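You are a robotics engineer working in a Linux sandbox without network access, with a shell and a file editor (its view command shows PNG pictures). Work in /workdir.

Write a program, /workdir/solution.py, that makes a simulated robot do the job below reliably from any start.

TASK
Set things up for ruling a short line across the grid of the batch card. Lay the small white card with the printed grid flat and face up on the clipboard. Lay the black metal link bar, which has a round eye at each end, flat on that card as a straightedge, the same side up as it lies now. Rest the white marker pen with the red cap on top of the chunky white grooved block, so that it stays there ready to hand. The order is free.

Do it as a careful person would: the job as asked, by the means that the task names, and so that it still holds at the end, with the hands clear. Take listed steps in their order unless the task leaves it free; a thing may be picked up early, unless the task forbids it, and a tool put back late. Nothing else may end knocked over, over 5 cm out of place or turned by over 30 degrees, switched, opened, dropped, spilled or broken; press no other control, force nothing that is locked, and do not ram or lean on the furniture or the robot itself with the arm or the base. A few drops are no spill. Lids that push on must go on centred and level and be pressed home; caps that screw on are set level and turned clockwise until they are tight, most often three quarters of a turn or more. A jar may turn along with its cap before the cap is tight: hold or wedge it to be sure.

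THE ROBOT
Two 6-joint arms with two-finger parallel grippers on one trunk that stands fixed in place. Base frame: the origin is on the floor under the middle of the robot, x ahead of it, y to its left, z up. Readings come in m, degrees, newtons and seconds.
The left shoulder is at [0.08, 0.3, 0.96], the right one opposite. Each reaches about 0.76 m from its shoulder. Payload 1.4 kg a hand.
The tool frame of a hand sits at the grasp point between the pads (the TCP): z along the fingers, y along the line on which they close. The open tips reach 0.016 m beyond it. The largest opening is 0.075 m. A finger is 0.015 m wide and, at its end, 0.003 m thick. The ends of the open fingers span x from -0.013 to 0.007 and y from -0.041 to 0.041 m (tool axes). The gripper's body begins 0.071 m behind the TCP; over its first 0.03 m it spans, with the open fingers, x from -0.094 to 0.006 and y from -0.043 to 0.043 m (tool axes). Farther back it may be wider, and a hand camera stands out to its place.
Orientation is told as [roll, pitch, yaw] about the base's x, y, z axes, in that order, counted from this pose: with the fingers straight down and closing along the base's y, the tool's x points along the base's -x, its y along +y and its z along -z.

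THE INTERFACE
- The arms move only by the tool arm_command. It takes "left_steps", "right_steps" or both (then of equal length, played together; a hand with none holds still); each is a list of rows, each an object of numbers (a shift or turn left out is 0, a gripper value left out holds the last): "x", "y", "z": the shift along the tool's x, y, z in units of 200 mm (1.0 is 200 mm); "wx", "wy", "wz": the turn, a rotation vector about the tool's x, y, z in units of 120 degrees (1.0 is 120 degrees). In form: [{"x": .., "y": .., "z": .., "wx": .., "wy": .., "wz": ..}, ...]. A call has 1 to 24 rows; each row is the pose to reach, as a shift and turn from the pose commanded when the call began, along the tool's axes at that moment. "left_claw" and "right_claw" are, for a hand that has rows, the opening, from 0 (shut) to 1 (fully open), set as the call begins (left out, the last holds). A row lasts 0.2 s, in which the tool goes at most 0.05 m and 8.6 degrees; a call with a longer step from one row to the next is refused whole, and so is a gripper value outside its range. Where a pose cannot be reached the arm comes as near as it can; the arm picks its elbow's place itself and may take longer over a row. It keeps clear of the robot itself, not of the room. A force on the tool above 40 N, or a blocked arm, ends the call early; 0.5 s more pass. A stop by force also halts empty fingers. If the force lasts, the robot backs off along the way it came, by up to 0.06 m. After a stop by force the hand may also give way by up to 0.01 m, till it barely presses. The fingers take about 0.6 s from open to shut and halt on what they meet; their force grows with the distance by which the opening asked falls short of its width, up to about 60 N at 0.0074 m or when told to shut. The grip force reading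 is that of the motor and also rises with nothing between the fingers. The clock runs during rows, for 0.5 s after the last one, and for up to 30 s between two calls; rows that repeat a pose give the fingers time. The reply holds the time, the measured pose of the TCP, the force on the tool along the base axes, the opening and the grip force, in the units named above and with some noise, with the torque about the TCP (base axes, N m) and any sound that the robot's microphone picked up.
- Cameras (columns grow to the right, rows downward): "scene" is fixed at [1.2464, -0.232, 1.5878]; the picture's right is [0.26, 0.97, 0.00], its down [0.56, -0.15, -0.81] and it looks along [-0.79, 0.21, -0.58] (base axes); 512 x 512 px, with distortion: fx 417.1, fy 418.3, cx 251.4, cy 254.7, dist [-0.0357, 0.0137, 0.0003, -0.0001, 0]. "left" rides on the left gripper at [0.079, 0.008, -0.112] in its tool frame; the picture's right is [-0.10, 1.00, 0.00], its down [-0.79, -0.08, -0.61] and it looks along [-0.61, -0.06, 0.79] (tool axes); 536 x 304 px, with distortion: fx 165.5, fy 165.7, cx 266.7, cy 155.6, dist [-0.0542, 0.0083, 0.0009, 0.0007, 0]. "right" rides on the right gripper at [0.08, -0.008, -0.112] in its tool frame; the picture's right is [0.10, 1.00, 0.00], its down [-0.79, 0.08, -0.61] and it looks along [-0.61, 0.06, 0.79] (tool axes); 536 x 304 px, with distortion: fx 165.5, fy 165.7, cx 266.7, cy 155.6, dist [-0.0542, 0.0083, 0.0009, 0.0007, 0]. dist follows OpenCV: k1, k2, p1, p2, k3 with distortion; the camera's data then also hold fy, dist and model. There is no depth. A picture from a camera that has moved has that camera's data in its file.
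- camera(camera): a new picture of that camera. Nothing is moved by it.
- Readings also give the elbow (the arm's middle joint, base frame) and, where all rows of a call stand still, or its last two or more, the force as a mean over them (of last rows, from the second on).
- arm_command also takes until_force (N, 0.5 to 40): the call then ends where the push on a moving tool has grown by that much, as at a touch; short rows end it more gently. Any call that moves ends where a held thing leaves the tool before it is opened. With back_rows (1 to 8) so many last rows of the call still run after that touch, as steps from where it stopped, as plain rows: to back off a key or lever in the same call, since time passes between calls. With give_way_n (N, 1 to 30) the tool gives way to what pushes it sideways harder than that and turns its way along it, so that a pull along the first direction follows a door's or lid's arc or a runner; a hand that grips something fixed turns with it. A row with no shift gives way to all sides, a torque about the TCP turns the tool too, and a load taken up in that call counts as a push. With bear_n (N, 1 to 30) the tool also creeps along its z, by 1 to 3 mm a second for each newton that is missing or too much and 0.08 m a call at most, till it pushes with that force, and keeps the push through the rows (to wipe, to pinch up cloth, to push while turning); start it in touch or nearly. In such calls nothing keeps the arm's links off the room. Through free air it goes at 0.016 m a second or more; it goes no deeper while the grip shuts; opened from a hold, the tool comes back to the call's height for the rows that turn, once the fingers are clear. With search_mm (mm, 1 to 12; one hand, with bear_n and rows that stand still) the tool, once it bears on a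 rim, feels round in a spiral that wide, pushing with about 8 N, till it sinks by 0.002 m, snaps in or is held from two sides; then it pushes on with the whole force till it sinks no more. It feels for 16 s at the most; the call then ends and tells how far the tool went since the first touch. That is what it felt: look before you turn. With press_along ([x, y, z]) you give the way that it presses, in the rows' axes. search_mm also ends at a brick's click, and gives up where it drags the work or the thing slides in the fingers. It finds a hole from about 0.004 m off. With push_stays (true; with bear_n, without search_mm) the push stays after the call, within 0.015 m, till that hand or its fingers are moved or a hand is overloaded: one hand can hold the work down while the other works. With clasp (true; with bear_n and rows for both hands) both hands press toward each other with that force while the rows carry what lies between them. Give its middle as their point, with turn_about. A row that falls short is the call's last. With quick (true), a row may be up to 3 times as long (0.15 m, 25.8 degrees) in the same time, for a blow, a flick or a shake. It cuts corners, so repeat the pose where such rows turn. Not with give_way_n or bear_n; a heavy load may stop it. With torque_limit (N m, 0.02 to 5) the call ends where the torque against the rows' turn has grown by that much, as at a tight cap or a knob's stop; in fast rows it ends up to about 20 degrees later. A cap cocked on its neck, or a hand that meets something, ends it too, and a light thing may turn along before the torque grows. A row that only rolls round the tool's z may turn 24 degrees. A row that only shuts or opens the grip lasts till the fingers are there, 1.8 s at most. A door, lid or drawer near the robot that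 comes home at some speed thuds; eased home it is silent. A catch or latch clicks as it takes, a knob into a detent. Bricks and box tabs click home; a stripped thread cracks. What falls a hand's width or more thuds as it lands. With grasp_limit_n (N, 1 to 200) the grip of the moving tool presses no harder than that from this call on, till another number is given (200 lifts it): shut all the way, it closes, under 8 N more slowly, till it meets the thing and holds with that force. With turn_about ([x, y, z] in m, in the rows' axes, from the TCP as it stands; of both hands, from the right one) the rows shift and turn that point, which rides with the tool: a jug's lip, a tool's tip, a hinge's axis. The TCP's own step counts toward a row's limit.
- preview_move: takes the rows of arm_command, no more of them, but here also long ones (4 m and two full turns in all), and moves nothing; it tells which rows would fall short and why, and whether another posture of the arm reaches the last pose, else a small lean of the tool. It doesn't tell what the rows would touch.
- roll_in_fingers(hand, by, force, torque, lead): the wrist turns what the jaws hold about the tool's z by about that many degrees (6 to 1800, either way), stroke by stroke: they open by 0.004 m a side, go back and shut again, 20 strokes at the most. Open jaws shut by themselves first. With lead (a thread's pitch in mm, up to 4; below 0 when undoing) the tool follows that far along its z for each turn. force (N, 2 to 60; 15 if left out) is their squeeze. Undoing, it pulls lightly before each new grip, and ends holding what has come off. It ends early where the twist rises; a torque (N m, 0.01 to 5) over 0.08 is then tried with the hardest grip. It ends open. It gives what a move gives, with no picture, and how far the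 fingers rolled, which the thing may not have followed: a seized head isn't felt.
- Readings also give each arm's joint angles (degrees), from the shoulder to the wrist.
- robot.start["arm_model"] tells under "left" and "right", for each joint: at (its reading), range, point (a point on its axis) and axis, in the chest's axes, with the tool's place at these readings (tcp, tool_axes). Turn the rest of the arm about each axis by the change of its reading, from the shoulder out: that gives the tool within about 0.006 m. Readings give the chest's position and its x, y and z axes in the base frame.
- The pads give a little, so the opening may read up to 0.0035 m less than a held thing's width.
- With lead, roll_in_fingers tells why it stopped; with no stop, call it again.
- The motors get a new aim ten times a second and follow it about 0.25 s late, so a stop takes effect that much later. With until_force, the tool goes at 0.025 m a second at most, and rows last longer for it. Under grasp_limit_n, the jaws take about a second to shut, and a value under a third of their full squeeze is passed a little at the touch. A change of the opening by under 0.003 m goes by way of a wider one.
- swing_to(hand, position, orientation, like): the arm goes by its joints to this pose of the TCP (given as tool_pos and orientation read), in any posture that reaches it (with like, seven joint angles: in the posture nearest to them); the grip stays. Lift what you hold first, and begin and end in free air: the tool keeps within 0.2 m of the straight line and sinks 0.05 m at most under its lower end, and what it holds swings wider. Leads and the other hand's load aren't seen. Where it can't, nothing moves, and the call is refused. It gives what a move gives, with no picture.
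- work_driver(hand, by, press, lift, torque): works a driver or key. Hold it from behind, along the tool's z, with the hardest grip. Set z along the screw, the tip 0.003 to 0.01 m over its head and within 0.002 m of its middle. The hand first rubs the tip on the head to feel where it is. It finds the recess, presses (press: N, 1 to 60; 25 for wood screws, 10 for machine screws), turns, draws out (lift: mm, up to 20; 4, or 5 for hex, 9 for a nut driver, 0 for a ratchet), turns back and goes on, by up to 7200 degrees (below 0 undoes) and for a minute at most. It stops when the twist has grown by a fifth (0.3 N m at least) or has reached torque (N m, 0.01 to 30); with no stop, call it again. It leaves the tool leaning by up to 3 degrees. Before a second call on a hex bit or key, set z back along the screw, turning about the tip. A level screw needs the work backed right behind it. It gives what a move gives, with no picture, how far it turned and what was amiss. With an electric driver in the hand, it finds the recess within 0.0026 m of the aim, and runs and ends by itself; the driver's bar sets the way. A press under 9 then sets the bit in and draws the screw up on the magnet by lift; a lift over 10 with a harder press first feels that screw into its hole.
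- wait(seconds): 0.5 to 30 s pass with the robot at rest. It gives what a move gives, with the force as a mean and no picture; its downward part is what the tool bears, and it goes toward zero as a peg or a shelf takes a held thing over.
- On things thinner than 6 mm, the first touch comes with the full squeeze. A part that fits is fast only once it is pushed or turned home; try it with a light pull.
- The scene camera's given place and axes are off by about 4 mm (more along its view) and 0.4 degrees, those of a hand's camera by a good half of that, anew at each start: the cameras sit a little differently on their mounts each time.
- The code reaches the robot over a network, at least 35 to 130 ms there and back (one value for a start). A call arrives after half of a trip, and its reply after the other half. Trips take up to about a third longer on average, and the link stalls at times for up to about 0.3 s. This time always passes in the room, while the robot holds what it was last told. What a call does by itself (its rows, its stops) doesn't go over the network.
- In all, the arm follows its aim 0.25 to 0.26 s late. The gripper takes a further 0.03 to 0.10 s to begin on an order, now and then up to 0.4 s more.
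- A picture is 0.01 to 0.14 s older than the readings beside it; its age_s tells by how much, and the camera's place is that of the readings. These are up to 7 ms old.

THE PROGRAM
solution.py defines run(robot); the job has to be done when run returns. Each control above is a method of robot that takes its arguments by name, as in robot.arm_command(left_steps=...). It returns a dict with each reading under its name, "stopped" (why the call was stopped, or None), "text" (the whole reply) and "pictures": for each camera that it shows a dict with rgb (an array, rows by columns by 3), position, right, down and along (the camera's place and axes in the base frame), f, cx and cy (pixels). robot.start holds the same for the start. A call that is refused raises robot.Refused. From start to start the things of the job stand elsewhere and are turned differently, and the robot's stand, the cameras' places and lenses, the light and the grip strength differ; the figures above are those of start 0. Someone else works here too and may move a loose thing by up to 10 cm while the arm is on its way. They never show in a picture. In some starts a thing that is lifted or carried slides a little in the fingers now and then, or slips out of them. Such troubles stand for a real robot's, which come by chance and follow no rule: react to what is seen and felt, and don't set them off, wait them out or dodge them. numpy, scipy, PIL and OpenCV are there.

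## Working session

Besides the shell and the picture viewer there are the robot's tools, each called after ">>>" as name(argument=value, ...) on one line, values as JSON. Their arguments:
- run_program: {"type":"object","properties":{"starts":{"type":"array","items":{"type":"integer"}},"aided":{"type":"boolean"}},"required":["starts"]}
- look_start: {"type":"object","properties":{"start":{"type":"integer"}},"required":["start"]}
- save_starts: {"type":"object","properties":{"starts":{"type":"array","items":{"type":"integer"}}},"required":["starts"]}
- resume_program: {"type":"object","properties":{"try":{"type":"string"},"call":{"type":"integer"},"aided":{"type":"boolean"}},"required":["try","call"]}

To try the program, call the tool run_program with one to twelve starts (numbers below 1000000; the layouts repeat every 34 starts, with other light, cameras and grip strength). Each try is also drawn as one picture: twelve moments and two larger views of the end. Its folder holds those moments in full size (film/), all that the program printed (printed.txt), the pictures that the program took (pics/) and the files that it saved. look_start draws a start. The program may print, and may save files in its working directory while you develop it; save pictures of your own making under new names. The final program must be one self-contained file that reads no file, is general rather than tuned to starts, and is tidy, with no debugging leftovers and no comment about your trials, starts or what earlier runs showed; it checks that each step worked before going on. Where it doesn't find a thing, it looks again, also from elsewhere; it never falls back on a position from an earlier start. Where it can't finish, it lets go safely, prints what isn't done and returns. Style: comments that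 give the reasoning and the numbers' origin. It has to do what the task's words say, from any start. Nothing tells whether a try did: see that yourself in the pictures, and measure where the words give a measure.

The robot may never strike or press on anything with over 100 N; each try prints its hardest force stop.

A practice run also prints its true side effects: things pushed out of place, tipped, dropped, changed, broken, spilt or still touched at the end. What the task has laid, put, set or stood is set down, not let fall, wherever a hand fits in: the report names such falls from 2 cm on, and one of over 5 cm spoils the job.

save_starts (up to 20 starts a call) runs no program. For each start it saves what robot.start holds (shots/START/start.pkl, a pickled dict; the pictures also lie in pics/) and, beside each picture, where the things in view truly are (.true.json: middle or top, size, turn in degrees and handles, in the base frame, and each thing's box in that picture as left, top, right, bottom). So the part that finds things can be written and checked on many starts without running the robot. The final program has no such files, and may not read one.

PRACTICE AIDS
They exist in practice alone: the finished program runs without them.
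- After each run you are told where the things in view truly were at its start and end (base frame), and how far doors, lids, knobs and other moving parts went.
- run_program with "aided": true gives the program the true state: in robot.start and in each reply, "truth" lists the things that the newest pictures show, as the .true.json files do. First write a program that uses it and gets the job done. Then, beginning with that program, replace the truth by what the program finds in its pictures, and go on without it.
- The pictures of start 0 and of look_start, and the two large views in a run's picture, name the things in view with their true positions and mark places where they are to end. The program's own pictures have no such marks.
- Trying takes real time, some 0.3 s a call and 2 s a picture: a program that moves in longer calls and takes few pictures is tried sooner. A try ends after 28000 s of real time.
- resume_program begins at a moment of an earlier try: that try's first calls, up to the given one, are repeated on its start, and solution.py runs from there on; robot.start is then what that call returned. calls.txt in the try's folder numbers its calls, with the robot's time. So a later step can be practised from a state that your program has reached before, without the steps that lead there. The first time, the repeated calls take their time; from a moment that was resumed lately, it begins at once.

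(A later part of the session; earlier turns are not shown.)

```bash
cd /workdir && cat src/c_*.py src/d_*.py
```

```text
# ------------------------------------------------------------------------------------------
# Pictures
# ------------------------------------------------------------------------------------------


class View:
    """One picture. Poses given to its methods are in the camera's frame (right, down, along)."""

    def __init__(self, picture):
        self.lens = [float(picture[key]) for key in ("f", "fy", "cx", "cy")]
        self.distortion = [float(value) for value in picture["dist"][:4]]
        self.told = np.eye(4)                    # the camera's pose as the robot reports it
        self.told[:3] = np.transpose([picture[key] for key in ("right", "down", "along", "position")])
        self.pose = self.told                    # and as World has corrected it
        rgb = cv2.GaussianBlur(np.float32(picture["rgb"]), (0, 0), 0.6)
        red, green, blue = cv2.split(rgb)
        # Ratios make all three layers the same in sun and shade. Blue is left out of the
        # lightness, so that the bench's blue rim is dark against its top.
        light = np.log((red + green) / 2 + 15)
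        redness = np.clip((red - np.maximum(green, blue)) / (red + 25), 0, 1)
        ink = np.minimum(cv2.morphologyEx(light, cv2.MORPH_BLACKHAT, np.ones((11, 11))), 0.7)
        self.layers = [light, redness, ink]
        self.soft_layers = [cv2.GaussianBlur(layer, (0, 0), 1.2) for layer in self.layers]
        self.slopes = cv2.merge([cv2.Sobel(layer, -1, *order) / 8
                                 for layer in (light, redness) for order in ((1, 0), (0, 1))])
        self.soft_slopes = 2 * cv2.GaussianBlur(self.slopes, (0, 0), 2.5)
        self.clear = np.zeros(light.shape, np.float32)       # 1 where nothing known is in the way
        self.clear[3:-3, 3:-3] = 1

    def pixels(self, points):
        (fx, fy, cx, cy), (k1, k2, p1, p2) = self.lens, self.distortion
        depth = np.maximum(points[..., 2], 1e-3)
        x, y = points[..., 0] / depth, points[..., 1] / depth
        r2 = np.minimum(x * x + y * y, 5)        # beyond the picture's corners the model fails
        gain = 1 + r2 * (k1 + k2 * r2) + 2 * (p1 * y + p2 * x)
        return np.stack([fx * (x * gain + p2 * r2) + cx, fy * (y * gain + p1 * r2) + cy], -1).clip(-3e3, 3e3)

    @staticmethod
    def sample(image, pixels):
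        spots = np.float32(pixels).reshape(-1, pixels.shape[-2], 2)
        return cv2.remap(image, spots, None, cv2.INTER_LINEAR).reshape(pixels.shape[:-1] + image.shape[2:])

    def without(self, points, clear):
        """A mask, less what a convex body covers."""
        points = points[points[:, 2] > 0.4 * norm(points[:, :2], axis=1)]
        if not len(points):
            return clear
        hull = cv2.convexHull(np.int32(self.pixels(points)))
        return cv2.polylines(cv2.fillConvexPoly(clear.copy(), hull, 0), [hull], True, 0, 4)

    def outline(self, edges, poses):
        """Where the edge points are seen, and their outward normals in the picture."""
        poses = np.float32(poses)
        points, up = apply(poses, edges[:, :3]), poses[..., None, :3, 2]
        normals = np.cross(points, edges[:, 3:6] @ np.swapaxes(poses[..., :3, :3], -1, -2))
        normals /= norm(normals, axis=-1, keepdims=True) + 1e-9
        points += normals * edges[:, 6:7] + up * edges[:, 7:8] * np.sign((normals * up).sum(-1, keepdims=True))
        return self.pixels(points), normals[..., :2] / (norm(normals[..., :2], axis=-1, keepdims=True) + 1e-9)

    def inward_slope(self, edges, pixels, normals, soft=False):
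        """The rise of each edge's layer per pixel toward the inside, and the square of its whole slope."""
        slopes = self.sample(self.soft_slopes if soft else self.slopes, pixels)
        across, down = (np.where(edges[:, 9] == RED, slopes[..., 2 + i], slopes[..., i]) for i in (0, 1))
        return -across * normals[..., 0] - down * normals[..., 1], across * across + down * down + 1e-9

    def edge_strength(self, edges, pixels, normals, soft=False):
        """0 to 1 for each point: is there an edge of the right kind and direction?"""
        inward, whole = self.inward_slope(edges, pixels, normals, soft)
        inward = np.where(edges[:, 8] == 0, abs(inward), np.maximum(inward * edges[:, 8], 0))
        # 3 % a pixel is about twice the grain; the power halves the score at 24 degrees off.
        return inward / (inward + 0.03) * np.square(np.square(inward * inward / whole))

    def score(self, shape, poses, clear, stage):
        """How well a shape fits at each pose, up to 1. Stage 0 tests only the broad contrasts,
        stage 1 everything in the softened picture, stage 2 everything in the sharp one.
        What is hidden counts as a poor fit, but not as evidence against."""
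        hidden, poses, terms = 0.25, np.float32(poses), []
        for layer, high, low, full, ratio, broad in shape.contrasts:
            if broad or stage:
                means, scatter, shown = [], 0, 1
                for points in (high, low):
                    pixels = self.pixels(apply(poses, points))
                    seen = self.sample(clear, pixels) * shape.past_knob(points, poses)
                    values = self.sample((self.layers if stage == 2 else self.soft_layers)[layer], pixels)
                    shares = seen / (seen.sum(-1, keepdims=True) + 1e-6)
                    means.append((values * shares).sum(-1))
                    scatter += np.sqrt((np.square(values - means[-1][:, None]) * shares).sum(-1))
                    shown = np.minimum(shown, 2.5 * seen.mean(-1))
                # In clutter the points of one set differ as much as the two sets do.
                term = np.tanh(1.5 * (means[0] - ratio * means[1]) / np.hypot(full, (0.6, 1, 1.3)[stage] * scatter))
                terms.append(shown * term + (1 - shown) * hidden)
        # A geometric mean, so that one failed test outweighs several passed by chance.
        contrast = np.exp(np.log(np.maximum(terms, 0) + 0.1 + 0.07 * np.minimum(terms, 0)).mean(0)) - 0.1
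        if not stage:
            return contrast
        pixels, normals = self.outline(shape.edges, poses)
        seen = self.sample(clear, pixels)
        edges = self.edge_strength(shape.edges, pixels, normals, stage == 1) * seen + (1 - seen) * hidden
        counted = shape.past_knob(shape.edges[:, :3], poses)
        return shape.edge_share * (edges * counted).sum(-1) / counted.sum(-1) + (1 - shape.edge_share) * contrast

    def search(self, shape, pose_at, low, high, clear):
        """The best (score, pose in the base frame) among pose_at(*shifts, angle) with arguments
        from low to high. The peaks of a 6 mm grid are climbed in ever finer steps."""
        to_camera = inverse(self.pose)
        mm = np.array([0.001] * (len(low) - 1) + [np.degrees(0.0013 / shape.radius)])

        def rate(spots, stage):
            flat = spots.reshape(-1, len(mm))
            parts = [self.score(shape, to_camera @ pose_at(*flat[i:i + 4000].T), clear, stage)
                     for i in range(0, len(flat), 4000)]
            return np.concatenate(parts).reshape(spots.shape[:-1])

        axes = [np.linspace(a, b, round((b - a) / step) + 1) for a, b, step in zip(low, high, 6 * mm)]
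        spots = np.stack(np.meshgrid(*axes), -1)
        few = spots[..., 0].size < 2000          # then the costly test can be afforded at once
        scores = rate(spots, int(few))
        peaks = few | (scores == maximum_filter(scores, 3, mode="nearest"))
        spots, scores = spots[peaks], scores[peaks]
        steps = grid(*np.outer(mm, [0, -1, 1]))
        rounds = ([(20, 3, 1), (10, 2, 1), (8, 1.5, 2)] if few else
                  [(300, 3, 0), (60, 3, 1), (30, 3, 1), (15, 2, 1), (15, 1.5, 2)])
        for keep, step, stage in rounds + [(6, 1.5, 2), (4, 1, 2), (3, 1, 2), (2, 0.5, 2)]:
            spots = spots[np.argsort(-scores)[:keep]]
            if keep in (30, 15):                 # most shapes fit nearly as well end for end
                spots = np.vstack([spots, spots[:3] + np.append(0 * mm[1:], 180)])
            trials = spots[:, None] + steps * step
            rated = rate(trials, stage)
            spots, scores = trials[np.arange(len(trials)), rated.argmax(1)], rated.max(1)
        return scores.max(), pose_at(*spots[scores.argmax(), :, None])[0]


# ------------------------------------------------------------------------------------------
# Where everything is
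# ------------------------------------------------------------------------------------------

BENCH_TOP = 0.9
PAPER_TOP, BLOCK_TOP = 0.904, 0.958
HALF_SIZE = {"clipboard": (0.114, 0.16), "block": (0.109, 0.04), "card": (0.0635, 0.038),
             "link": (0.0595, 0.016), "marker": (0.0675, 0.01)}
HEIGHT = {"link": 0.026, "marker": 0.018}
# Scores just above those that other things reach by chance. A tipped link, which is no more
# than a dark bar, needs more; where a thing is well known to be, less will do.
GOOD_FIT = {"bench": 0.41, "clipboard": 0.57, "block": 0.64, "card": 0.59, "link": 0.64, "marker": 0.65}
TIPPED_DOUBT, FULL_TRUST = 0.07, 0.15
# Parts that hide a thing or look like it, as boxes in their landmark's frame.
PARTS = {"block": ("block", (-0.107, -0.038, 0.012), (0.107, 0.038, 0.058)),
         "clip": ("clipboard", (-0.048, 0.122, 0.006), (0.048, 0.152, 0.018)),
         "link": ("link", (-0.058, -0.012, 0.002), (0.058, 0.012, 0.016)),
         "marker": ("marker", (-0.067, -0.011, 0), (0.067, 0.011, 0.009)),
         "sensor": ("bench", (0.169, -0.765, 0.005), (0.209, -0.725, 0.02)),
         "tag": ("bench", (-0.045, -0.585, -0.01), (0.012, -0.426, 0)),
         "rim": ("bench", (0, -0.3, -0.039), (0, 0, -0.008)),
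         "coil": ("bench", (0.28, -0.7, 0), (0.6, -0.25, 0))}
IGNORED = {"block": [], "clipboard": ["block"], "card": ["block", "link", "clip", "tag", "sensor", "coil"],
           "link": ["block", "clip", "sensor", "rim", "coil"], "marker": ["block", "tag"]}
# The stretches of the bench, from its left end, that are searched one by one, and the one in
# which each thing is kept.
STRETCHES = [(-0.16, 0.006), (-0.3, -0.14), (-0.6, -0.28), (-0.86, -0.58)]
USUAL_STRETCH = {"link": 0, "marker": 0, "block": 1, "clipboard": 2, "card": 3}
# What belongs to the bench, as boxes measured from its front left corner.
FURNITURE = [((0, -1.6, -0.04), (0.8, 0, 0)),                    # the top
             ((0.06, 0.084, -0.04), (0.8, 0.8, 0)),              # the next bench
             ((-0.02, 0.088, -0.9), (0.11, 0.16, 1.0)),          # the post with its pipe and hook
             ((-0.05, -0.585, -0.045), (0.018, -0.426, 0)),      # the red tag
             ((0.045, -1.2, 0), (0.4, -0.84, 0.2)),              # the clamping fixture
             ((0.16, -0.85, 0.1), (0.24, -0.81, 0.17)),          # its swing stop
             ((0.167, -0.767, 0), (0.211, -0.723, 0.022)),       # the sensor box
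             ((0.28, -0.7, 0), (0.8, -0.2, 0.04))]               # the coil of cable
# What else a thing may lie on, as boxes in their landmark's frame, the lower ones first.
CLIP = (-0.052, 0.115, 0), (0.052, 0.16, 0.017)
SOLIDS = [("clipboard", (-0.114, -0.16, 0), (0.114, 0.16, 0.004)),
          ("clipboard", *CLIP),
          ("block", (-0.109, -0.04, 0), (0.109, 0.04, 0.058)),
          ("block", (-0.041, -0.003, 0), (0.041, 0.04, 0.065)),
          ("block", (-0.019, 0.008, 0), (0.019, 0.04, 0.071))]
NO_LOAD = np.zeros((0, 3))


def body(name):
    """Points all over the box that holds the link or the marker."""
    x, y = HALF_SIZE[name]
    return grid(np.linspace(-x, x, 7), [-y, y], [0, HEIGHT[name]])


def finger_corners(width):
    """The two fingers, in tool axes: pyramids with flat inner faces, as the hand cameras show."""
    finger = np.array([(0.007, 0, 0.016), (0.007, 0.003, 0.016), (-0.01, 0, 0.01), (-0.07, 0, -0.06),
                       (0.009, 0, -0.062), (0.009, 0.022, -0.062), (-0.02, 0.022, -0.08)])
    return [(finger + (0, width / 2, 0)) * (1, side, 1) for side in (-1, 1)]


# What else of a hand is in the picture, for its own camera and for the scene camera.
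PALM = [(x, side * y, z) for side in (-1, 1)
        for x, y, z in ((0.008, 0.046, -0.058), (-0.02, 0.06, -0.085), (-0.05, 0.06, -0.12))]
WHOLE_HAND = np.vstack([grid([-0.094, 0.006], [-0.045, 0.045], [-0.06, -0.24]), grid(0.09, [-0.03, 0.03], -0.112)])


class World:
    """A Kalman filter over the three large things and the errors of cameras and arms.

    The hands are several degrees from where they are read, which would be centimetres on the
    bench. So each picture is first fitted to the edges of bench, clipboard and block. An arm's
    error is modelled as joint offsets, large in the wrist, that leave the TCP's place nearly right
    in the home posture; a shift of the camera on its mount; and a remainder (play, sag) that holds
    only near the posture in which it was seen."""

    SIZE = 51
    SLOTS = {"bench": slice(0, 3), "clipboard": slice(3, 6), "block": slice(6, 9),
             "scene": slice(9, 15), "left": slice(15, 33), "right": slice(33, SIZE)}
    JOINTS, SHIFT, MOUNT, REST = slice(0, 6), slice(6, 9), slice(9, 12), slice(12, 18)
    REMAINDER = np.array([0.0025] * 3 + [0.4] * 3)
    FIRST_SIGHT = np.array([0.008, 0.008, 1.0])

    def __init__(self, robot):
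        self.robot = robot
        self.state = np.zeros(self.SIZE)
        arm = [0.5] * 3 + [2.8] * 3 + [0.002] * 3 + [0.0025] * 3 + list(self.REMAINDER)    # the robot's stated errors
        self.spread = np.diag(np.square([0.0] * 9 + [0.005] * 3 + [0.4] * 3 + arm * 2))
        self.mounts = {hand: inverse(read_pose(robot.start, hand)) @ View(robot.start["pictures"][hand]).told
                       for hand in ARM_FOOT}
        self.reply = robot.start                 # the newest readings
        self.last_look = {}                      # hand: its read pose at its last picture
        self.things = {}                         # name: pose, as last seen
        self.loads = dict.fromkeys(ARM_FOOT, NO_LOAD)    # points of what each hand holds, in tool axes
        self.forms = {name: name for name in HALF_SIZE}  # which of SHAPES each thing shows
        self.handled = set()                     # the things that the fingers have been at
        self.trust = {}                          # name: by how much a fit at that pose may fall short
        self.near_misses = []                    # (shortfall, pose) of the fits that were not good enough
        self.lane_votes = 0.0
        self.random = np.random.default_rng(0)

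    def nearness(self, hand, reading):
        """How much of the remainder still holds: it fades over 15 cm or 50 degrees."""
        change = difference(reading, self.last_look.get(hand, reading))
        return np.exp(-norm(change[..., :3], axis=-1) / 0.15 - norm(change[..., 3:], axis=-1) / 50)[..., None]

    def error(self, hand, reading, state):
        """What has to be added to a read pose to get the true one."""
        own, angles = state[..., self.SLOTS[hand]], joints(hand, reading)[0]
        error, at_home = (difference(tool_pose(hand, posture + own[..., self.JOINTS]), tool_pose(hand, posture))
                          for posture in (angles, HOME))
        error[..., :3] += own[..., self.SHIFT] - at_home[..., :3]
        return error + own[..., self.REST] * self.nearness(hand, reading)

    def true_pose(self, hand, reading):
        return moved(reading, self.error(hand, reading, self.state))

    def reading_for(self, hand, pose):
        return moved(pose, self.error(hand, pose, -self.state))

    def landmark_pose(self, name, state):
        x, y, yaw = np.moveaxis(state[..., self.SLOTS[name]], -1, 0)
        return lying(x, y, BENCH_TOP, yaw)

    def note(self, name, pose, trust=FULL_TRUST):
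        """Record a thing; a landmark starts afresh in the filter."""
        self.things[name], self.trust[name] = pose, min(trust, FULL_TRUST)
        if name in self.SLOTS:
            slot = self.SLOTS[name]
            self.state[slot] = *place(pose)[:2], yaw_of(pose)
            self.spread[slot, :] = self.spread[:, slot] = 0
            self.spread[slot, slot] = np.diag(self.FIRST_SIGHT**2)

    def look(self, camera):
        """A new picture with its corrected pose."""
        if camera != "scene":                    # the hand sways for a second after a move
            self.reply = self.robot.wait(seconds=1.0)
        view, slot = View(self.robot.camera(camera=camera)["pictures"][camera]), self.SLOTS[camera]
        if camera == "scene":
            def camera_pose(state):
                return moved(view.told, state[..., slot])

            for hand in ARM_FOOT:
                tool = self.true_pose(hand, read_pose(self.reply, hand))
                if place(tool)[2] > BENCH_TOP:
                    self.mask_hand(view, hand, inverse(view.told) @ tool, WHOLE_HAND)
        else:
            mount = self.mounts[camera]
            reading = view.told @ inverse(mount)
            self.mask_hand(view, camera, inverse(mount), PALM)
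            keep, noise = np.ones(self.SIZE), np.zeros(self.SIZE)
            keep[slot][self.REST] = 0.9 * self.nearness(camera, reading)
            noise[slot][self.REST] = self.REMAINDER * np.sqrt(1 - keep[slot][self.REST]**2)
            noise[3:9] = [0.0004, 0.0004, 0.1] * 2                   # loose things may creep
            self.state *= keep
            self.spread = self.spread * np.outer(keep, keep) + np.diag(noise**2)
            self.last_look[camera] = reading

            def camera_pose(state):
                tool = moved(reading, self.error(camera, reading, state))
                return tool @ shift(*np.moveaxis(state[..., slot][..., self.MOUNT], -1, 0)) @ mount
        view.fit = self.register(view, camera_pose) if "bench" in self.things else 0.0
        view.pose = camera_pose(self.state)
        if "block" in self.things:
            self.check_block_side(view)
        return view

    def mask_hand(self, view, hand, tool, housing):
        for part in finger_corners(self.reply[hand + "_width"]) + [housing, self.loads[hand]]:
            view.clear = view.without(apply(tool, part), view.clear)

    def check_block_side(self, view):
        """The block looks much the same end for end, so all pictures vote on where its lane is."""
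        both = self.things["block"] @ turn("z", [0, 180])
        self.lane_votes += view.score(SHAPES["block"], inverse(view.pose) @ both, view.clear, 2) @ (1, -1)
        if self.lane_votes < 0:
            self.state[self.SLOTS["block"]][2] += 180
            self.things["block"], self.lane_votes = both[1], -self.lane_votes

    def unhidden(self, view, camera_pose, parts=("block",)):
        """The clear part of a picture, less where these parts of the landmarks are."""
        clear = view.clear
        for name, low, high in (PARTS[part] for part in parts):
            if name in self.things:
                clear = view.without(apply(inverse(camera_pose) @ self.things[name], grid(*np.linspace(low, high, 5).T)), clear)
        return clear

    def register(self, view, camera_pose):
        """Update the filter from the landmarks' edges. Returns the share of them that fit."""
        names = [name for name in self.SLOTS if name in self.things]
        edges = np.vstack([SHAPES[name].edges for name in names])
        on_block = np.concatenate([[name == "block"] * len(SHAPES[name].edges) for name in names])

        def outline(state):
            to_camera = inverse(camera_pose(state))
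            parts = [view.outline(SHAPES[name].edges, to_camera @ self.landmark_pose(name, state)) for name in names]
            return [np.concatenate(part, -2) for part in zip(*parts)]

        def slopes(state, normals):
            nudges = np.diag(np.sqrt(np.diag(self.spread)) * 0.1 + 1e-9)
            pixels = outline(np.vstack([state, state + nudges]))[0]
            return ((pixels[1:] - pixels[0]) * normals).sum(-1).T / np.diag(nudges)

        def settle(state):
            """Pull the outline onto the nearest fitting edges, with a shrinking catch range."""
            for step, catch in enumerate((8, 5, 4, 3, 2.5, 2)):
                pixels, normals = outline(state)
                if step % 3 == 0:
                    slope, past_block = slopes(state, normals), self.unhidden(view, camera_pose(state))
                offsets = np.arange(-catch - 0.5, catch + 0.6, 0.5)
                probes = pixels + offsets[:, None, None] * normals
                seen = worth * np.where(on_block, view.sample(view.clear, pixels), view.sample(past_block, pixels))
                strength = view.edge_strength(edges, probes, normals) * view.sample(view.clear, probes)
                steepness = abs(view.inward_slope(edges, probes, normals)[0])
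                strength *= steepness == maximum_filter(steepness, (3, 1))
                strength = strength[1:-1] * np.exp(-(offsets[1:-1, None] / catch)**2)
                gaps, found = offsets[1 + strength.argmax(0)], strength.max(0) * seen
                wanted = gaps + slope @ (state - self.state)
                for _ in range(2):
                    # Neighbouring points share their errors, so each counts as 1.4 pixels of noise.
                    weights = 0.5 * found / (1 + (gaps / (0.4 * catch))**2)**2
                    spread = np.linalg.solve(np.eye(self.SIZE) + self.spread @ (slope.T * weights) @ slope, self.spread)
                    change = spread @ (slope.T * weights) @ wanted
                    gaps = wanted - slope @ change
                state = self.state + change
            surprise = change @ (slope.T * weights) @ gaps           # squared, in standard deviations
            return found.sum() - 0.2 * seen.sum() - surprise / 4, found.sum() / (seen.sum() + 5), state, spread

        # Distant points crowd into few pixels and tell less.
        gaps = norm(np.diff(outline(self.state)[0], axis=0), axis=1)
        worth = np.minimum(np.minimum(np.r_[gaps, 6], np.r_[6, gaps]) / 6, 1)
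        guesses = self.random.multivariate_normal(self.state, self.spread, 2500, check_valid="ignore")
        pixels, normals = outline(guesses)
        merit = ((view.edge_strength(edges, pixels, normals, True) - 0.2) * view.sample(view.clear, pixels)) @ worth
        starts = [self.state, *guesses[np.argsort(-merit)[:9]]]
        _, fit, state, spread = max(map(settle, starts), key=lambda result: result[0])
        if fit > 0.35:                           # chance matches reach about 0.25
            self.state, self.spread = state, (spread + spread.T) / 2
            self.things.update({name: self.landmark_pose(name, state) for name in names})
        return fit

    def obstacles(self, but=()):
        """Boxes (pose, low corner, high corner) that the hands keep clear of, the bench's top first."""
        bench = self.things["bench"]
        boxes = [(bench, low, high) for low, high in FURNITURE]
        for name, top in HEIGHT.items():
            if name in self.things and name not in but:
                x, y = HALF_SIZE[name]
                boxes.append((self.things[name], (-x, -y, 0), (x, y, top)))
        return boxes + [(self.things[name], low, high) for name, low, high in SOLIDS[1:]
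                        if name in self.things and name not in but]

    def local(self, name, points):
        """Points of the base frame in a thing's own."""
        return apply(inverse(self.things[name]), points)

    def surface(self, points):
        """The height of whatever is uppermost at these points."""
        height = np.full(points.shape[:-1], BENCH_TOP)
        for name, low, high in SOLIDS:
            x, y, _ = np.moveaxis(self.local(name, points), -1, 0)
            height[(x > low[0]) & (x < high[0]) & (y > low[1]) & (y < high[1])] = BENCH_TOP + high[2]
        return height

    def resting(self, name, x, y, yaw):
        """The poses in which a thing comes to rest there: on those two points under its middle
        line, one in each half, that hold its middle highest."""
        if name in self.SLOTS:
            return lying(x, y, BENCH_TOP, yaw)
        along = np.array([0.2, 0.55, 0.9]) * HALF_SIZE[name][0]
        back, front = (self.surface(apply(lying(x, y, 0, yaw), grid(end * along, 0, 0))) for end in (-1, 1))
        slopes = ((front[:, None] - back[..., None]) / (along + along[:, None])).reshape(len(x), -1)
        heights = np.tile(front, 3) - slopes * np.tile(along, 3)
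        best = range(len(x)), heights.argmax(1)
        return lying(x, y, heights[best], yaw) @ turn("y", -np.degrees(np.arctan(slopes[best])))

    def inset(self, pose):
        """How far a pose lies inside the bench's front and left edges."""
        x, y, _ = place(inverse(self.things["bench"]) @ pose)
        return min(x, -y)

    def lies_low(self, name):
        """On the bench or the clipboard, not on the block or the clip."""
        return place(self.things[name])[2] < PAPER_TOP + 0.003

    def regions(self, name, within):
        """Where to seek a thing, as (middle, half size, parts to ignore, allowance), the likeliest first.
        Where it is expected, part of it will do; where it has no business, it has to show clearly."""
        corner, pose = place(self.things["bench"])[:2], self.things.get(name)
        if self.trust.get(name):
            hiding = [part for part in IGNORED[name] if part in ("block", "link") and self.lies_low(name)]
            yield place(pose)[:2], 0.012, hiding, self.trust[name]
        if pose is not None and within != 0:
            yield place(pose)[:2], within or 0.13, IGNORED[name], 0.0
        if name in self.handled and within != 0:
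            yield place(self.things["block"])[:2], (0.1, 0.05), [], 0.0
            yield place(self.things["clipboard"] @ shift(y=0.15))[:2], (0.07, 0.04), ["block"], 0.0
        if pose is None or within is None:
            for index in np.argsort(abs(np.arange(len(STRETCHES)) - USUAL_STRETCH[name])):
                right, left = STRETCHES[index]
                yield (corner + (0.16, (left + right) / 2), (0.16, (left - right) / 2), IGNORED[name],
                       0.0 if index == USUAL_STRETCH[name] else -0.08)

    def spot(self, view, name, within=0.13, any_form=False, doubt=0.0):
        """Seek a thing in a picture, up to so far from where it is believed to be (None: all over
        the bench), and record it. False if it isn't seen. doubt raises the bar for a new place."""
        corner, pose = place(self.things["bench"])[:2], self.things.get(name)
        # Only the robot's own handling can have tipped a thing over.
        forms = [form for form in SHAPES if form.startswith(name) and any_form and name in self.handled]
        best, found = -np.inf, None
        self.tried = []  #DBG
        for middle, half, ignored, allowance in self.regions(name, within):
            expected = allowance > 0
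            yaws = yaw_of(pose) + np.array([-7, 7]) if expected else (0, 355)
            low, high = np.c_[np.clip([middle - half, middle + half], corner - (0, 0.9), corner + (0.36, 0)), yaws]
            for form in forms if forms and not expected else [self.forms[name]]:
                tipped = form != name            # then the clip or the marker's shadow would pass for it
                clear = self.unhidden(view, view.pose, ignored + tipped * ["clip", "marker"])
                score, candidate = view.search(SHAPES[form], partial(self.resting, name), low, high, clear)
                self.tried.append((score, candidate, form))  #DBG
                surplus = score - GOOD_FIT[name] - TIPPED_DOUBT * tipped
                merit = surplus + 0.03 * expected                # in a close call the expected place wins
                shortfall = doubt * (not expected) - allowance - surplus
                if self.inset(candidate) < 0:
                    continue
                if shortfall > 0:
                    self.near_misses.append((shortfall, candidate))
                elif merit > best:
                    best, found = merit, (surplus, candidate, form)
                    self.last_score = self.tried[-1]  #DBG
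            if best > 0.1 and (found[2] == name or not expected):
                break
        self.last_score = self.last_score if found else max(self.tried + [(0, pose, name)], key=lambda t: t[0])  #DBG
        if found is None:
            return False
        surplus, candidate, self.forms[name] = found
        if name == "block" and pose is not None:                 # which end is which is left to the vote
            candidate = candidate @ turn("z", 180 * round(yaw_of(inverse(pose) @ candidate) / 180))
        unmoved = pose is not None and apart(candidate, pose) < (0.008 if name in self.SLOTS else 0.02)
        trust = max(surplus, 0) + unmoved * self.trust.get(name, 0)
        # The filter knows a landmark better than one picture does, unless it has clearly been moved.
        if name in self.SLOTS and (unmoved or surplus < 0):
            self.trust[name] = min(max(trust, self.trust[name]), FULL_TRUST)
            return unmoved
        self.note(name, candidate, trust)
        return True
```

```bash
cd /workdir && cat src/e_*.py
```

```text
# ------------------------------------------------------------------------------------------
# Moving an arm
# ------------------------------------------------------------------------------------------

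FULL_OPENING = 0.075
STEADY_REACH = 0.02                  # with less reach to spare the arm begins to wobble


def finger_points(width):
    """Points along the fingers' outer edges, in tool axes."""
    return np.vstack([np.linspace(finger[1], finger[base], 6)
                      for finger in finger_corners(width) for base in (3, 5)])


# The rest of the hand as balls (x, y, z, radius) in tool axes: body, camera, wrist.
HAND_BALLS = np.vstack([grid([-0.004, -0.044, -0.084], [-0.038, 0, 0.038], [-0.08, -0.1], 0.01),
                        grid(0.079, [-0.016, 0.016], -0.112, 0.02),
                        grid(-0.044, 0, [-0.13, -0.17, -0.21], 0.042)])


def clearance(poses, points, boxes, radii=0.0):
    """For each pose, the least distance from the points that ride with it to the boxes."""
    least = np.full(poses.shape[:-2], np.inf)
    for pose, low, high in boxes:
        local = apply(np.float32(inverse(pose) @ poses), np.float32(points))
        outside = np.maximum(np.float32(low) - local, local - np.float32(high))
        distance = norm(np.maximum(outside, 0), axis=-1) + np.minimum(outside.max(-1), 0)
        least = np.minimum(least, (distance - radii).min(-1))
    return least


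def fine_way(poses):
    """The straight lines from each pose to the next, in steps of 3 mm or 2 degrees."""
    way = [poses[0]]
    for start, end in zip(poses, poses[1:]):
        count = int(apart(end, start) / 0.003) + 1
        way.extend(moved(start, np.outer(np.arange(1, count + 1) / count, difference(end, start))))
    return np.array(way)


class Arm:
    """Takes true poses, and turns them into commands for the soft, slightly miscalibrated arm."""

    def __init__(self, world, hand):
        self.world, self.hand = world, hand
        self.command = self.reading              # rows count from the last commanded pose
        self.calibrated = False
        self.least_width = 0.0                   # fingers that close further have lost their load

    @property
    def reading(self):
        return read_pose(self.world.reply, self.hand)

    @property
    def pose(self):
        return self.world.true_pose(self.hand, self.reading)

    @property
    def width(self):
        return self.world.reply[self.hand + "_width"]

    @property
    def holding(self):
        return len(self.world.loads[self.hand]) > 0

    def reach(self, poses):
        """Reach to spare at these poses in m, below 0 if they cannot be reached, be it by the arm
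        as it is or as its controller takes it to be. A degree from a joint's limit counts as 2 mm."""
        angles, spare = joints(self.hand, np.stack([poses, self.world.reading_for(self.hand, poses)]))
        return np.minimum(spare, (JOINT_LIMITS - abs(angles)).min(-1) / 500).min(0)

    def raised(self, pose, by):
        """The pose lifted, and drawn in or tilted forward as far as elbow and wrist need up there."""
        inward, tilt = grid(np.arange(0, 0.16, 0.002), np.arange(0, 31, 2)).T
        ahead, left, up = turn("z", heading_to(self.hand, place(pose)))[:3, :3].T
        poses = moved(pose, np.hstack([by * up - np.outer(inward, ahead), -np.outer(tilt, left)]))
        angles, spare = joints(self.hand, np.stack([poses, self.world.reading_for(self.hand, poses)]))
        spare = np.minimum(spare, (JOINT_LIMITS[3] - angles[..., 3]) / 250).min(0)
        return poses[np.argmax(np.minimum(spare, min(0.006 + by / 5, STEADY_REACH)) - inward / 50 - tilt / 5000)]

    def play(self, commands, opening=None, **options):
        """Send commanded poses as rows, 24 to a call. False if a call was cut short."""
        if opening is not None:
            options[self.hand + "_claw"] = float(np.clip(opening / FULL_OPENING, 0, 1))
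        # A row beyond a joint's range would end the call.
        commands = tool_pose(self.hand, joints(self.hand, np.array(commands))[0].clip(1 - JOINT_LIMITS, JOINT_LIMITS - 1))
        for part in np.split(commands, range(24, len(commands), 24)):
            rows = difference(inverse(self.command) @ part, np.eye(4)) / np.repeat([0.2, 120], 3)
            options[self.hand + "_steps"] = [dict(zip(("x", "y", "z", "wx", "wy", "wz"), row)) for row in rows.tolist()]
            reply = self.world.reply = self.world.robot.arm_command(**options)
            if self.holding and (self.width < self.least_width or "left the tool" in reply["text"]):
                self.world.loads[self.hand] = NO_LOAD
            if reply["stopped"] or "out of reach" in reply["text"]:
                # The reply tells where a stop leaves the command: at the tool, or beside it on the way.
                way = fine_way([self.command, *part])
                at_tool = "the measured one" in reply["text"]
                self.command = self.reading if at_tool else way[apart(way, self.reading).argmin()]
                return False
            self.command = part[-1]
        return True

    def follow(self, commands, step, **options):
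        """Through these commanded poses at up to step metres a row, starting and ending gently."""
        way = fine_way([self.command, *commands])
        changes, angles = difference(way[1:], way[:-1]), joints(self.hand, way)[0]
        # Near full stretch a few mm are many degrees at the elbow, and what the joints are off
        # from their readings changes fast. The hand strays by centimetres if that is hurried.
        offsets = joints(self.hand, self.world.true_pose(self.hand, way))[0] - angles
        rows = np.cumsum(np.max([norm(changes[:, :3], axis=1) / step, norm(changes[:, 3:], axis=1) / min(8.0, 500 * step),
                                 abs(np.diff(angles[:, 2])) / 8, abs(np.diff(offsets, axis=0)).max(1) / 0.8], 0) + 1e-9)
        count = int(rows[-1]) + 1
        speeds = np.convolve(np.ones(count), np.ones(min(count, 5)))         # the arm sways once in five rows
        reached = np.interp(np.cumsum(speeds) / speeds.sum() * rows[-1], np.r_[0, rows], np.arange(len(way)))
        index = np.minimum(reached.astype(int), len(changes) - 1)
        return self.play(moved(way[index], changes[index] * (reached - index)[:, None]), **options)

    def move(self, *poses, step=0.03, **options):
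        """Through these poses on straight lines; friction leaves the hand up to a centimetre off."""
        return self.follow(self.world.reading_for(self.hand, np.array(poses)), step, **options)

    def nudge(self, *poses, step=0.01, **options):
        """Like move, but keeps the lead that the command has over the hand, so it ends closer."""
        lead = np.clip(difference(self.command, self.reading), *np.outer([-1, 1], np.repeat([0.025, 7], 3)))
        return self.follow(moved(self.world.reading_for(self.hand, np.array(poses)), lead), step, **options)

    def settle(self, pose, height_within=0.008):
        """Close in on a pose. Friction leaves a dead band of 8 mm in height but of only 2 mm
        across, so the height is left alone unless it matters."""
        for _ in range(4):
            miss = difference(pose, self.pose)
            miss[2] *= abs(miss[2]) > height_within
            miss[3:] *= norm(miss[3:]) > 1.5
            if norm(miss) < 0.002:
                break
            self.nudge(moved(self.pose, miss))

    def grip(self, opening, **options):
        self.world.loads[self.hand] = NO_LOAD
        return self.play([self.command] * 4, opening, **options)

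    def take(self, load, widths, force):
        """Shut the fingers. They hold the load if they come to rest between these two widths."""
        if self.grip(0, grasp_limit_n=force) and widths[0] < self.width < widths[1]:
            self.world.loads[self.hand], self.least_width = load, widths[0]
        return self.holding

    def travel(self, goal, but=(), **options):
        """Up, across and down, everywhere as low as leaves 2.5 cm of room, as one carries what may
        be dropped. The way across is straight in the joints, so all of it can be reached."""
        world, boxes = self.world, self.world.obstacles(but)
        points = np.vstack([finger_points(self.width), finger_points(options.get("opening", self.width)),
                            world.loads[self.hand]])
        heights = BENCH_TOP + np.arange(0.04, 0.18, 0.015)
        ends = np.array([[self.raised(pose, max(0, height - place(pose)[2])) for height in heights]
                         for pose in (self.pose, goal)])
        angles = joints(self.hand, world.reading_for(self.hand, ends))[0]
        ways = world.true_pose(self.hand, tool_pose(self.hand, np.linspace(*angles, 24)))     # one for each height
        room = np.minimum(clearance(ways, points, boxes), clearance(ways, HAND_BALLS[:, :3], boxes, HAND_BALLS[:, 3]))
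        needed = heights[np.argmax(np.minimum(room, 0.025) - heights / 100, 1)]
        # Ramps at 45 degrees lead up to and down from each obstacle, with a step to spare.
        along = np.r_[0, np.cumsum(apart(ways[1:, 0], ways[:-1, 0]))]
        levels = np.interp((maximum_filter(needed, 3) - abs(along - along[:, None])).max(1), heights, range(len(heights)))
        below, above = (ways[range(len(ways)), rounded(levels).astype(int)] for rounded in (np.floor, np.ceil))
        return self.move(*moved(below, difference(above, below) * (levels % 1)[:, None]), goal, step=0.04, **options)

    def touch_down(self, pose, deepest=0.04):
        """Lower the hand to this pose and on, till the command is past the dead band and the hand
        sinks no more. At 0.5 N a mm that presses with about 3 N, less than the force readings
        could show. Returns how far above the pose the hand came to rest."""
        lead = difference(self.command, self.reading) * (1, 1, 0, 0, 0, 0)
        self.follow([moved(self.world.reading_for(self.hand, pose), lead)], 0.008)
        for _ in range(9):
            before = self.pose
            if difference(pose, before)[2] > deepest:
                break
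            miss = np.clip(difference(pose, before), -0.003, 0.003)
            self.follow([shift(miss[0] / 2, miss[1] / 2, -0.005) @ self.command], 0.01)
            if difference(before, self.pose)[2] < 0.0015 and difference(self.reading, self.command)[2] > 0.012:
                break
        return difference(self.pose, pose)[2]

    def ease_off(self):
        """Take the push off whatever the hand rests on, without moving it."""
        self.follow([self.reading], 0.01)
```

```bash
cd /workdir && cat src/f_*.py
```

```text
# ------------------------------------------------------------------------------------------
# Looking round
# ------------------------------------------------------------------------------------------


class NotDone(Exception):
    """A part of the job cannot be finished."""


def corners(name, inset=0.0):
    x, y = np.subtract(HALF_SIZE[name], inset)
    return grid([-x, x], [-y, y], 0)


def hand_room(world, poses, width, but=()):
    """How clear the hand is of everything; the fingertips may touch the bench's top."""
    boxes = world.obstacles(but)
    return np.minimum(clearance(poses, finger_points(width), boxes[1:]),
                      clearance(poses, HAND_BALLS[:, :3], boxes, HAND_BALLS[:, 3]))


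def look_at(arm, point, roll=0.0, radius=0.075):
    """Take a picture from the pose that shows a circle round a point largest."""
    x, y, z, tilt = grid(np.arange(-0.24, 0.09, 0.02), np.arange(-0.16, 0.17, 0.02),
                         [1.0, 1.03, 1.06, 1.09], np.arange(5, 51, 5)).T
    poses = shift(point[0] + x, point[1] + y, z) @ pointing(heading_to(arm.hand, point), tilt, roll)
    poses = poses[arm.reach(poses) > STEADY_REACH]
    poses = poses[hand_room(arm.world, poses, FULL_OPENING) > 0.025]
    if len(poses):
        cameras = poses @ arm.world.mounts[arm.hand]
        seen = apply(inverse(cameras), point + np.array(arc(0, radius, 0)))
        across, down = (np.degrees(np.arctan2(seen[..., i], seen[..., 2])) for i in (0, 1))
        # The picture begins 42 degrees above its middle, and the fingers at the middle.
        outside = np.maximum(np.maximum(abs(across) - 48, abs(down + 19) - 20), 0).max(-1)
        rays = place(cameras) - point
        arm.travel(poses[np.argmax(np.log(rays[:, 2] / norm(rays, axis=1)**2) - outside / 10)], opening=FULL_OPENING)
    return arm.world.look(arm.hand)


def find(arm, name):
    """Record a thing from a fresh, close picture, and return that. It is sought where it was
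    last, then with the scene camera, then all along the arm's half of the bench."""
    world = arm.world

    def look(pose, roll=0.0):
        if name in world.SLOTS:                  # the large things need a wider view
            return look_at(arm, place(pose) + (0, 0, 0.04), roll, 0.13)
        return look_at(arm, place(pose), roll)

    def close_views():
        if name in world.things:
            yield look(world.things[name])
        if world.spot(world.look("scene"), name, None, any_form=True):
            yield look(world.things[name])
        if name in world.things:
            yield from (look(world.things[name], roll) for roll in (90, -90))
        for view in other_views():
            if world.spot(view, name, None, any_form=True):
                yield from (look(world.things[name], roll) for roll in (0, 90, -90))
        # Glare can spoil every fit a little. What has not been handled cannot have left the bench.
        shortfall, pose = min(world.near_misses, key=lambda miss: miss[0], default=(1, None))
        if shortfall < 0.06 and name not in world.handled:
            world.note(name, pose, trust=0.1)
            yield from (look(pose, roll) for roll in (0, 90, -90))

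    def other_views():
        arm.travel(parked(arm))
        yield world.look("scene")
        for x, y in grid([0.1, 0.2], {"left": [-0.07, -0.22, -0.4], "right": [-0.73, -0.55, -0.4]}[arm.hand]):
            yield look(world.things["bench"] @ shift(x, y))

    world.near_misses.clear()
    for view in close_views():
        if world.spot(view, name, any_form=True):
            return view
    raise NotDone(f"the {name} cannot be found")


def confirm(world, view, name):
    """Check that a thing is still there, in this picture or else with the scene camera. The hand
    often hides it, so it counts as moved only if it shows very clearly elsewhere."""
    return world.spot(view, name, 0, doubt=0.07) or world.spot(world.look("scene"), name, doubt=0.07)


def bench_fit(view):
    """The robot stands square to the bench, with the corner somewhere ahead of its left arm."""
    return view.search(SHAPES["bench"], lambda x, y, yaw: lying(x, y, BENCH_TOP, yaw),
                       (0.35, 0.2, 0), (0.7, 0.62, 0), view.clear)


def survey(left, right):
    """Find the bench and what lies on it. The scene camera stands anywhere in the room, so an
    arm may be in its way: it looks again once the arms are parked, and then the hands look."""
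    world = left.world
    views = [world.look("scene")]
    for arm in (left, right):                    # the hands begin below the bench's top
        arm.move(shift(z=0.1) @ arm.pose, parked(arm))
    views.append(world.look("scene"))
    score, bench = max(map(bench_fit, views), key=lambda fit: fit[0])
    if score < GOOD_FIT["bench"]:
        score, bench = max((bench_fit(world.look(hand)) for hand in ARM_FOOT), key=lambda fit: fit[0])
    if score < GOOD_FIT["bench"]:
        raise NotDone("the bench cannot be found")
    world.note("bench", bench)
    for name in ("block", "clipboard"):
        if not any(world.spot(view, name) for view in views):
            find(left, name)
    view = world.look("scene")
    for name in ("card", "link", "marker"):
        world.spot(view, name)


def calibrate(arm):
    """Pictures with the wrist rolled both ways tell the joints' offsets apart."""
    point = place(arm.world.things["bench"] @ shift(0.07, {"left": -0.2, "right": -0.62}[arm.hand]))
    for roll in (0, 80, -80):
        look_at(arm, point, roll)
    arm.calibrated = True


def bring_over(arm, name, landing, support=None):
    """Carry the held thing to 3 cm above landing(), and follow its support if that has been moved."""
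    for _ in range(3):
        aim = landing()
        arrived = arm.travel(arm.raised(aim, 0.03), [name])
        if not arm.holding:
            break
        view = arm.world.look(arm.hand)
        if support:
            confirm(arm.world, view, support)
        if arrived and apart(landing(), aim) < 0.025:
            break
    return arm.holding


def note_fall(arm, name, grip):
    """A thing that has slipped out is first sought right under the hand."""
    pose = arm.pose @ inverse(grip)
    arm.world.note(name, arm.world.resting(name, *grid(*place(pose)[:2], yaw_of(pose)).T)[0], trust=0)


def parked(arm):
    """In front of its shoulder, short of the bench, where the other arm never comes."""
    return shift(0.3, ARM_FOOT[arm.hand][1] * 1.1, 1.01) @ pointing(0, 15)


# ------------------------------------------------------------------------------------------
# The card. It is wider than the fingers open and too thin to pinch off the bench, so it is
# slid out over the front edge with a fingertip and taken by the part that overhangs.
# ------------------------------------------------------------------------------------------

CARD_FACE = grid(np.linspace(-1, 1, 64), np.linspace(-1, 1, 39), 0) * (*HALF_SIZE["card"], 0)    # 2 mm apart
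CARD_THICKNESS = 0.0015
TIP = (0.003, 0.0, 0.016)            # the middle of the shut fingertips, in tool axes
PINCH_OPENING = 0.055                # keeps the lower finger above the rim's lower edge
STAND_OFF = 0.04                     # from the pinch, to clear the overhang on the way down
# The (swerve from the arm's heading, tilt, roll) in which a fingertip can draw a thing along.
# From 45 degrees of tilt on it rides on its smooth back edge instead of its pad, unless the
# hand is rolled sideways. Pressing adds up to 6 degrees.
PRESSES = np.vstack([grid(range(-40, 41, 20), range(15, 36, 5), 0), grid(range(-40, 41, 20), range(20, 56, 5), [-85, 85])])


def with_tip_at(point, orientation):
    return shift(*np.moveaxis(point, -1, 0)) @ orientation @ shift(*np.negative(TIP))


def plan_press(arm, way, support_edge):
    """The pose in which the shut fingers best press on the card to draw it by this shift."""
    world, card = arm.world, arm.world.things["card"]
    x, y, index = grid(np.linspace(-0.05, 0.05, 11), np.linspace(-0.025, 0.025, 7), range(len(PRESSES))).T
    swerve, tilt, roll = PRESSES[index.astype(int)].T
    spots = place(card @ shift(x, y, CARD_THICKNESS))
    poses = with_tip_at(spots, pointing(heading_to(arm.hand, place(card)) + swerve, tilt, roll))
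    stroke = np.stack([poses, shift(*way) @ poses])
    # The finger creeps ahead on the card by about a third of the way, so it starts at the back.
    on_card = HALF_SIZE["card"] - abs(world.local("card", [spots, spots + (*way / 3, 0)])[..., :2])
    merit = (np.minimum(spots[:, 0] + min(1.4 * way[0], 0) - support_edge, 0.045)
             + np.minimum(on_card.min((0, 2)), 0.025) / 2
             + 5 * np.minimum(arm.reach(stroke).min(0), STEADY_REACH)
             + 3 * np.minimum(hand_room(world, stroke, 0).min(0), 0.012)
             - (tilt + abs(swerve) + abs(roll)) / 1e4)
    print("press", swerve[merit.argmax()], tilt[merit.argmax()], roll[merit.argmax()], merit.max().round(3))  #DBG
    return poses[merit.argmax()]


def slide_card(arm, way_to_go, support_edge):
    """Press on the card and draw it along, watching it. way_to_go(world) gives the shift still
    needed. The finger stays 2 cm behind x = support_edge, or the card would tip over that edge."""
    world = arm.world
    card, way = world.things["card"], way_to_go(world)
    press = plan_press(arm, way, support_edge)
    arm.travel(arm.raised(press, 0.03), opening=0.002)
    seen = world.spot(world.look(arm.hand), "card")
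    drift = difference(world.things["card"], card)
    if not seen or norm(drift[:2]) > 0.015:
        return
    arm.touch_down(shift(*drift[:2]) @ press)
    for _ in range(7):
        way, tip = way_to_go(world), apply(arm.pose, [TIP])
        way *= min(1, 0.045 / (norm(way) + 1e-9))
        if (norm(way) < 0.003 or tip[0, 0] + way[0] < support_edge + 0.02
                or (HALF_SIZE["card"] - abs(world.local("card", tip)[0, :2])).min() < 0.005):
            break
        arm.follow([shift(*way) @ arm.command], 0.008)
        if not world.spot(world.look(arm.hand), "card", 0.06):
            break
    arm.ease_off()
    arm.move(arm.raised(arm.pose, 0.04), step=0.015)


def way_to_overhang(world):
    """The shift that leaves the card sticking out between the red tag and the fixture: by 22 mm
    when it lies along the edge, which keeps its middle 16 mm inside, and by up to 28 mm otherwise."""
    card = inverse(world.things["bench"]) @ world.things["card"]
    x, y, _ = place(card)
    extent = x - apply(card, corners("card"))[:, 0].min()
    return np.array([max(extent - 0.028, 0.016) - x, np.clip(y, -0.76, -0.7) - y])


def card_goal(world, yaw):
    """Where the card should lie when turned so: on the clipboard's near side, for a lead crosses
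    its far side, and as far left as the clip allows, for the left arm has to reach it."""
    board = world.things["clipboard"]
    board = lying(*place(board)[:2], PAPER_TOP, wrap(yaw_of(board), 180))
    extent = apply(turn("z", yaw - yaw_of(board)), corners("card")).max(-2)
    x = np.maximum(extent[..., 0] - 0.106, -0.055)
    return board @ lying(x, 0.095 - extent[..., 1], 0, yaw - yaw_of(board))


def letting_go(tip, heading, roll):
    """The hand stood up steeply and 3 cm open, with the lower fingertip just above this point."""
    orientation = pointing(heading, 42, roll)
    return with_tip_at(tip + (0, 0, 0.004), orientation) @ shift(y=0.015 * np.sign(orientation[..., 2, 1]))


def plan_pinch(arm):
    """The pinch and the turn in the air that best line the card up with the left arm, which can
    lay the link only roughly pointing away from its shoulder. Returns pose, heading, roll, turn."""
    world = arm.world
    card = world.things["card"]
    face = apply(card, CARD_FACE)
    middle = np.average(face, 0, np.maximum(-world.local("bench", face)[:, 0], 0))       # of the overhang
    front = middle[0] - world.local("bench", [middle])[0, 0]
    rim = face[abs(face[:, 1] - middle[1]) < 0.002, 0].min()
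    spot = np.array([min(front - 0.003, rim + 0.024), middle[1], BENCH_TOP])
    heading, tilt, roll, turned = grid(range(-35, 36, 5), range(62, 83, 4), [-90, 90], range(-60, 141, 5)).T
    pinches = with_tip_at(spot + (0, 0, 0.005), pointing(heading, tilt, roll))
    goals = card_goal(world, yaw_of(card) + turned)
    tips = place(goals @ inverse(card) @ shift(*spot))
    skew = wrap(yaw_of(goals) - heading_to("left", place(card_goal(world, -30.0))), 180)
    cost = (skew / 12)**2 + (heading / 18)**2 + ((82 - tilt) / 15)**2
    for poses, width in ((pinches, PINCH_OPENING), (shift(-STAND_OFF) @ pinches, PINCH_OPENING),
                         (with_tip_at(tips + (0, 0, 0.04), pointing(heading + turned, 64, roll)), 0),
                         (shift(z=0.01) @ letting_go(tips, heading + turned, roll), 0)):
        cost += lack(arm.reach(poses), 0.01, 0.003) + lack(hand_room(world, poses, width), 0.015, 0.004)
    best = cost.argmin()
    print("pinch", heading[best], tilt[best], roll[best], turned[best], round(cost[best], 1), "goal", place(goals[best]) * 1000, yaw_of(goals[best]).round())  #DBG
    return pinches[best], heading[best], roll[best], turned[best]


def pinch_card(arm, pinch, level):
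    """Take the overhang, one finger above and one below. Returns the tool's pose in the card's
    frame, in which it has the level orientation, or None if the fingers have missed."""
    world = arm.world
    before = shift(-STAND_OFF) @ pinch
    arm.grip(0, grasp_limit_n=200)
    empty = arm.width                            # the card adds little more than a millimetre to this
    arm.travel(shift(z=0.06) @ before, opening=PINCH_OPENING)
    world.look(arm.hand)
    arm.move(before)
    world.look(arm.hand)
    arm.settle(before, 0.004)
    if not arm.nudge(pinch) or difference(arm.command, arm.reading)[0] > 0.005:
        arm.move(shift(-0.008) @ arm.pose)       # the lower finger has met the bench's rim
    world.look(arm.hand)  #DBG
    grip = inverse(world.things["card"]) @ with_tip_at(np.append(apply(arm.pose, [TIP])[0, :2], BENCH_TOP), level)
    if not arm.take(apply(inverse(grip), corners("card")), (empty + 0.0005, empty + 0.008), 200):
        arm.grip(PINCH_OPENING)
        arm.move(before, shift(z=0.06) @ before, step=0.015)
        return None
    # In over the bench at once, so that the card cannot fall to the floor.
    arm.move(shift(0.01, 0, 0.04) @ pinch, shift(0.05, 0, 0.065) @ pinch, step=0.015)
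    return grip


def carry_card(arm):
    """Take the card from the bench's edge to the clipboard."""
    world = arm.world
    pinch, heading, roll, turned = plan_pinch(arm)
    grip = pinch_card(arm, pinch, pointing(heading, 90, roll))
    if not arm.holding:
        return
    heading, yaw = heading + turned, yaw_of(world.things["card"]) + turned
    length, ahead = world.loads[arm.hand][:, 2].max() - TIP[2], turn("z", heading)[:3, 0]

    def landing():
        """The far edge lands first, with the card as flat as the hand's body allows."""
        slopes = np.arange(18.0, 36, 2)
        rise = np.outer(1 - np.cos(np.radians(slopes)), ahead) + np.outer(np.sin(np.radians(slopes)), (0, 0, 1))
        poses = with_tip_at(apply(card_goal(world, yaw) @ grip, [TIP]) + length * rise, pointing(heading, 90 - slopes, roll))
        return poses[np.argmax(np.minimum(hand_room(world, poses, 0), 0.018) + np.minimum(arm.reach(poses), 0.005))]

    if bring_over(arm, "card", landing, "clipboard"):
        arm.nudge(landing())
        arm.settle(landing(), 0.003)
    if not arm.holding:
        return note_fall(arm, "card", grip)
    world.look(arm.hand)  #DBG
    # The near edge rides down on the lower finger, which is then stood up steeply and drawn
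    # away: on a shallow slope the pad's friction would take the card along.
    world.note("card", card_goal(world, yaw))
    steep = letting_go(apply(world.things["card"] @ grip, [TIP])[0], heading, roll)
    arm.grip(0.012)
    arm.nudge(steep, step=0.006, opening=0.03)
    world.look(arm.hand)  #DBG
    arm.nudge(shift(*-0.04 * ahead[:2], 0.008) @ steep)
    world.look(arm.hand)  #DBG
    arm.move(arm.raised(arm.pose, 0.05))


def way_to_goal(world):
    return place(card_goal(world, yaw_of(world.things["card"])) - world.things["card"])[:2]


def lay_card(arm):
    """Each round looks where the card is and does the next thing, which also mends any mishap."""
    world, corrections = arm.world, 0
    for _ in range(14):
        confirm(world, find(arm, "card"), "clipboard")
        face = world.local("clipboard", apply(world.things["card"], CARD_FACE))
        past_rim = (abs(face[:, :2]) - HALF_SIZE["clipboard"]).max(1)
        if past_rim.min() < -0.015:
            flat = past_rim.max() < 0 and clearance(np.eye(4), face, [(np.eye(4), *CLIP)]) > 0
            # Near its goal it is handiest for the left arm, but that is not worth more than two tries.
            if flat and (corrections > 1 or (abs(way_to_goal(world)) < (0.02, 0.025)).all()):
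                return
            slide_card(arm, way_to_goal, place(world.things["clipboard"])[0] - HALF_SIZE["clipboard"][0])
            corrections += 1
        elif way_to_overhang(world)[0] < -0.005 or abs(way_to_overhang(world)[1]) > 0.02:
            slide_card(arm, way_to_overhang, place(world.things["bench"])[0])
        else:
            carry_card(arm)
    raise NotDone("it cannot be got to lie flat there")
```

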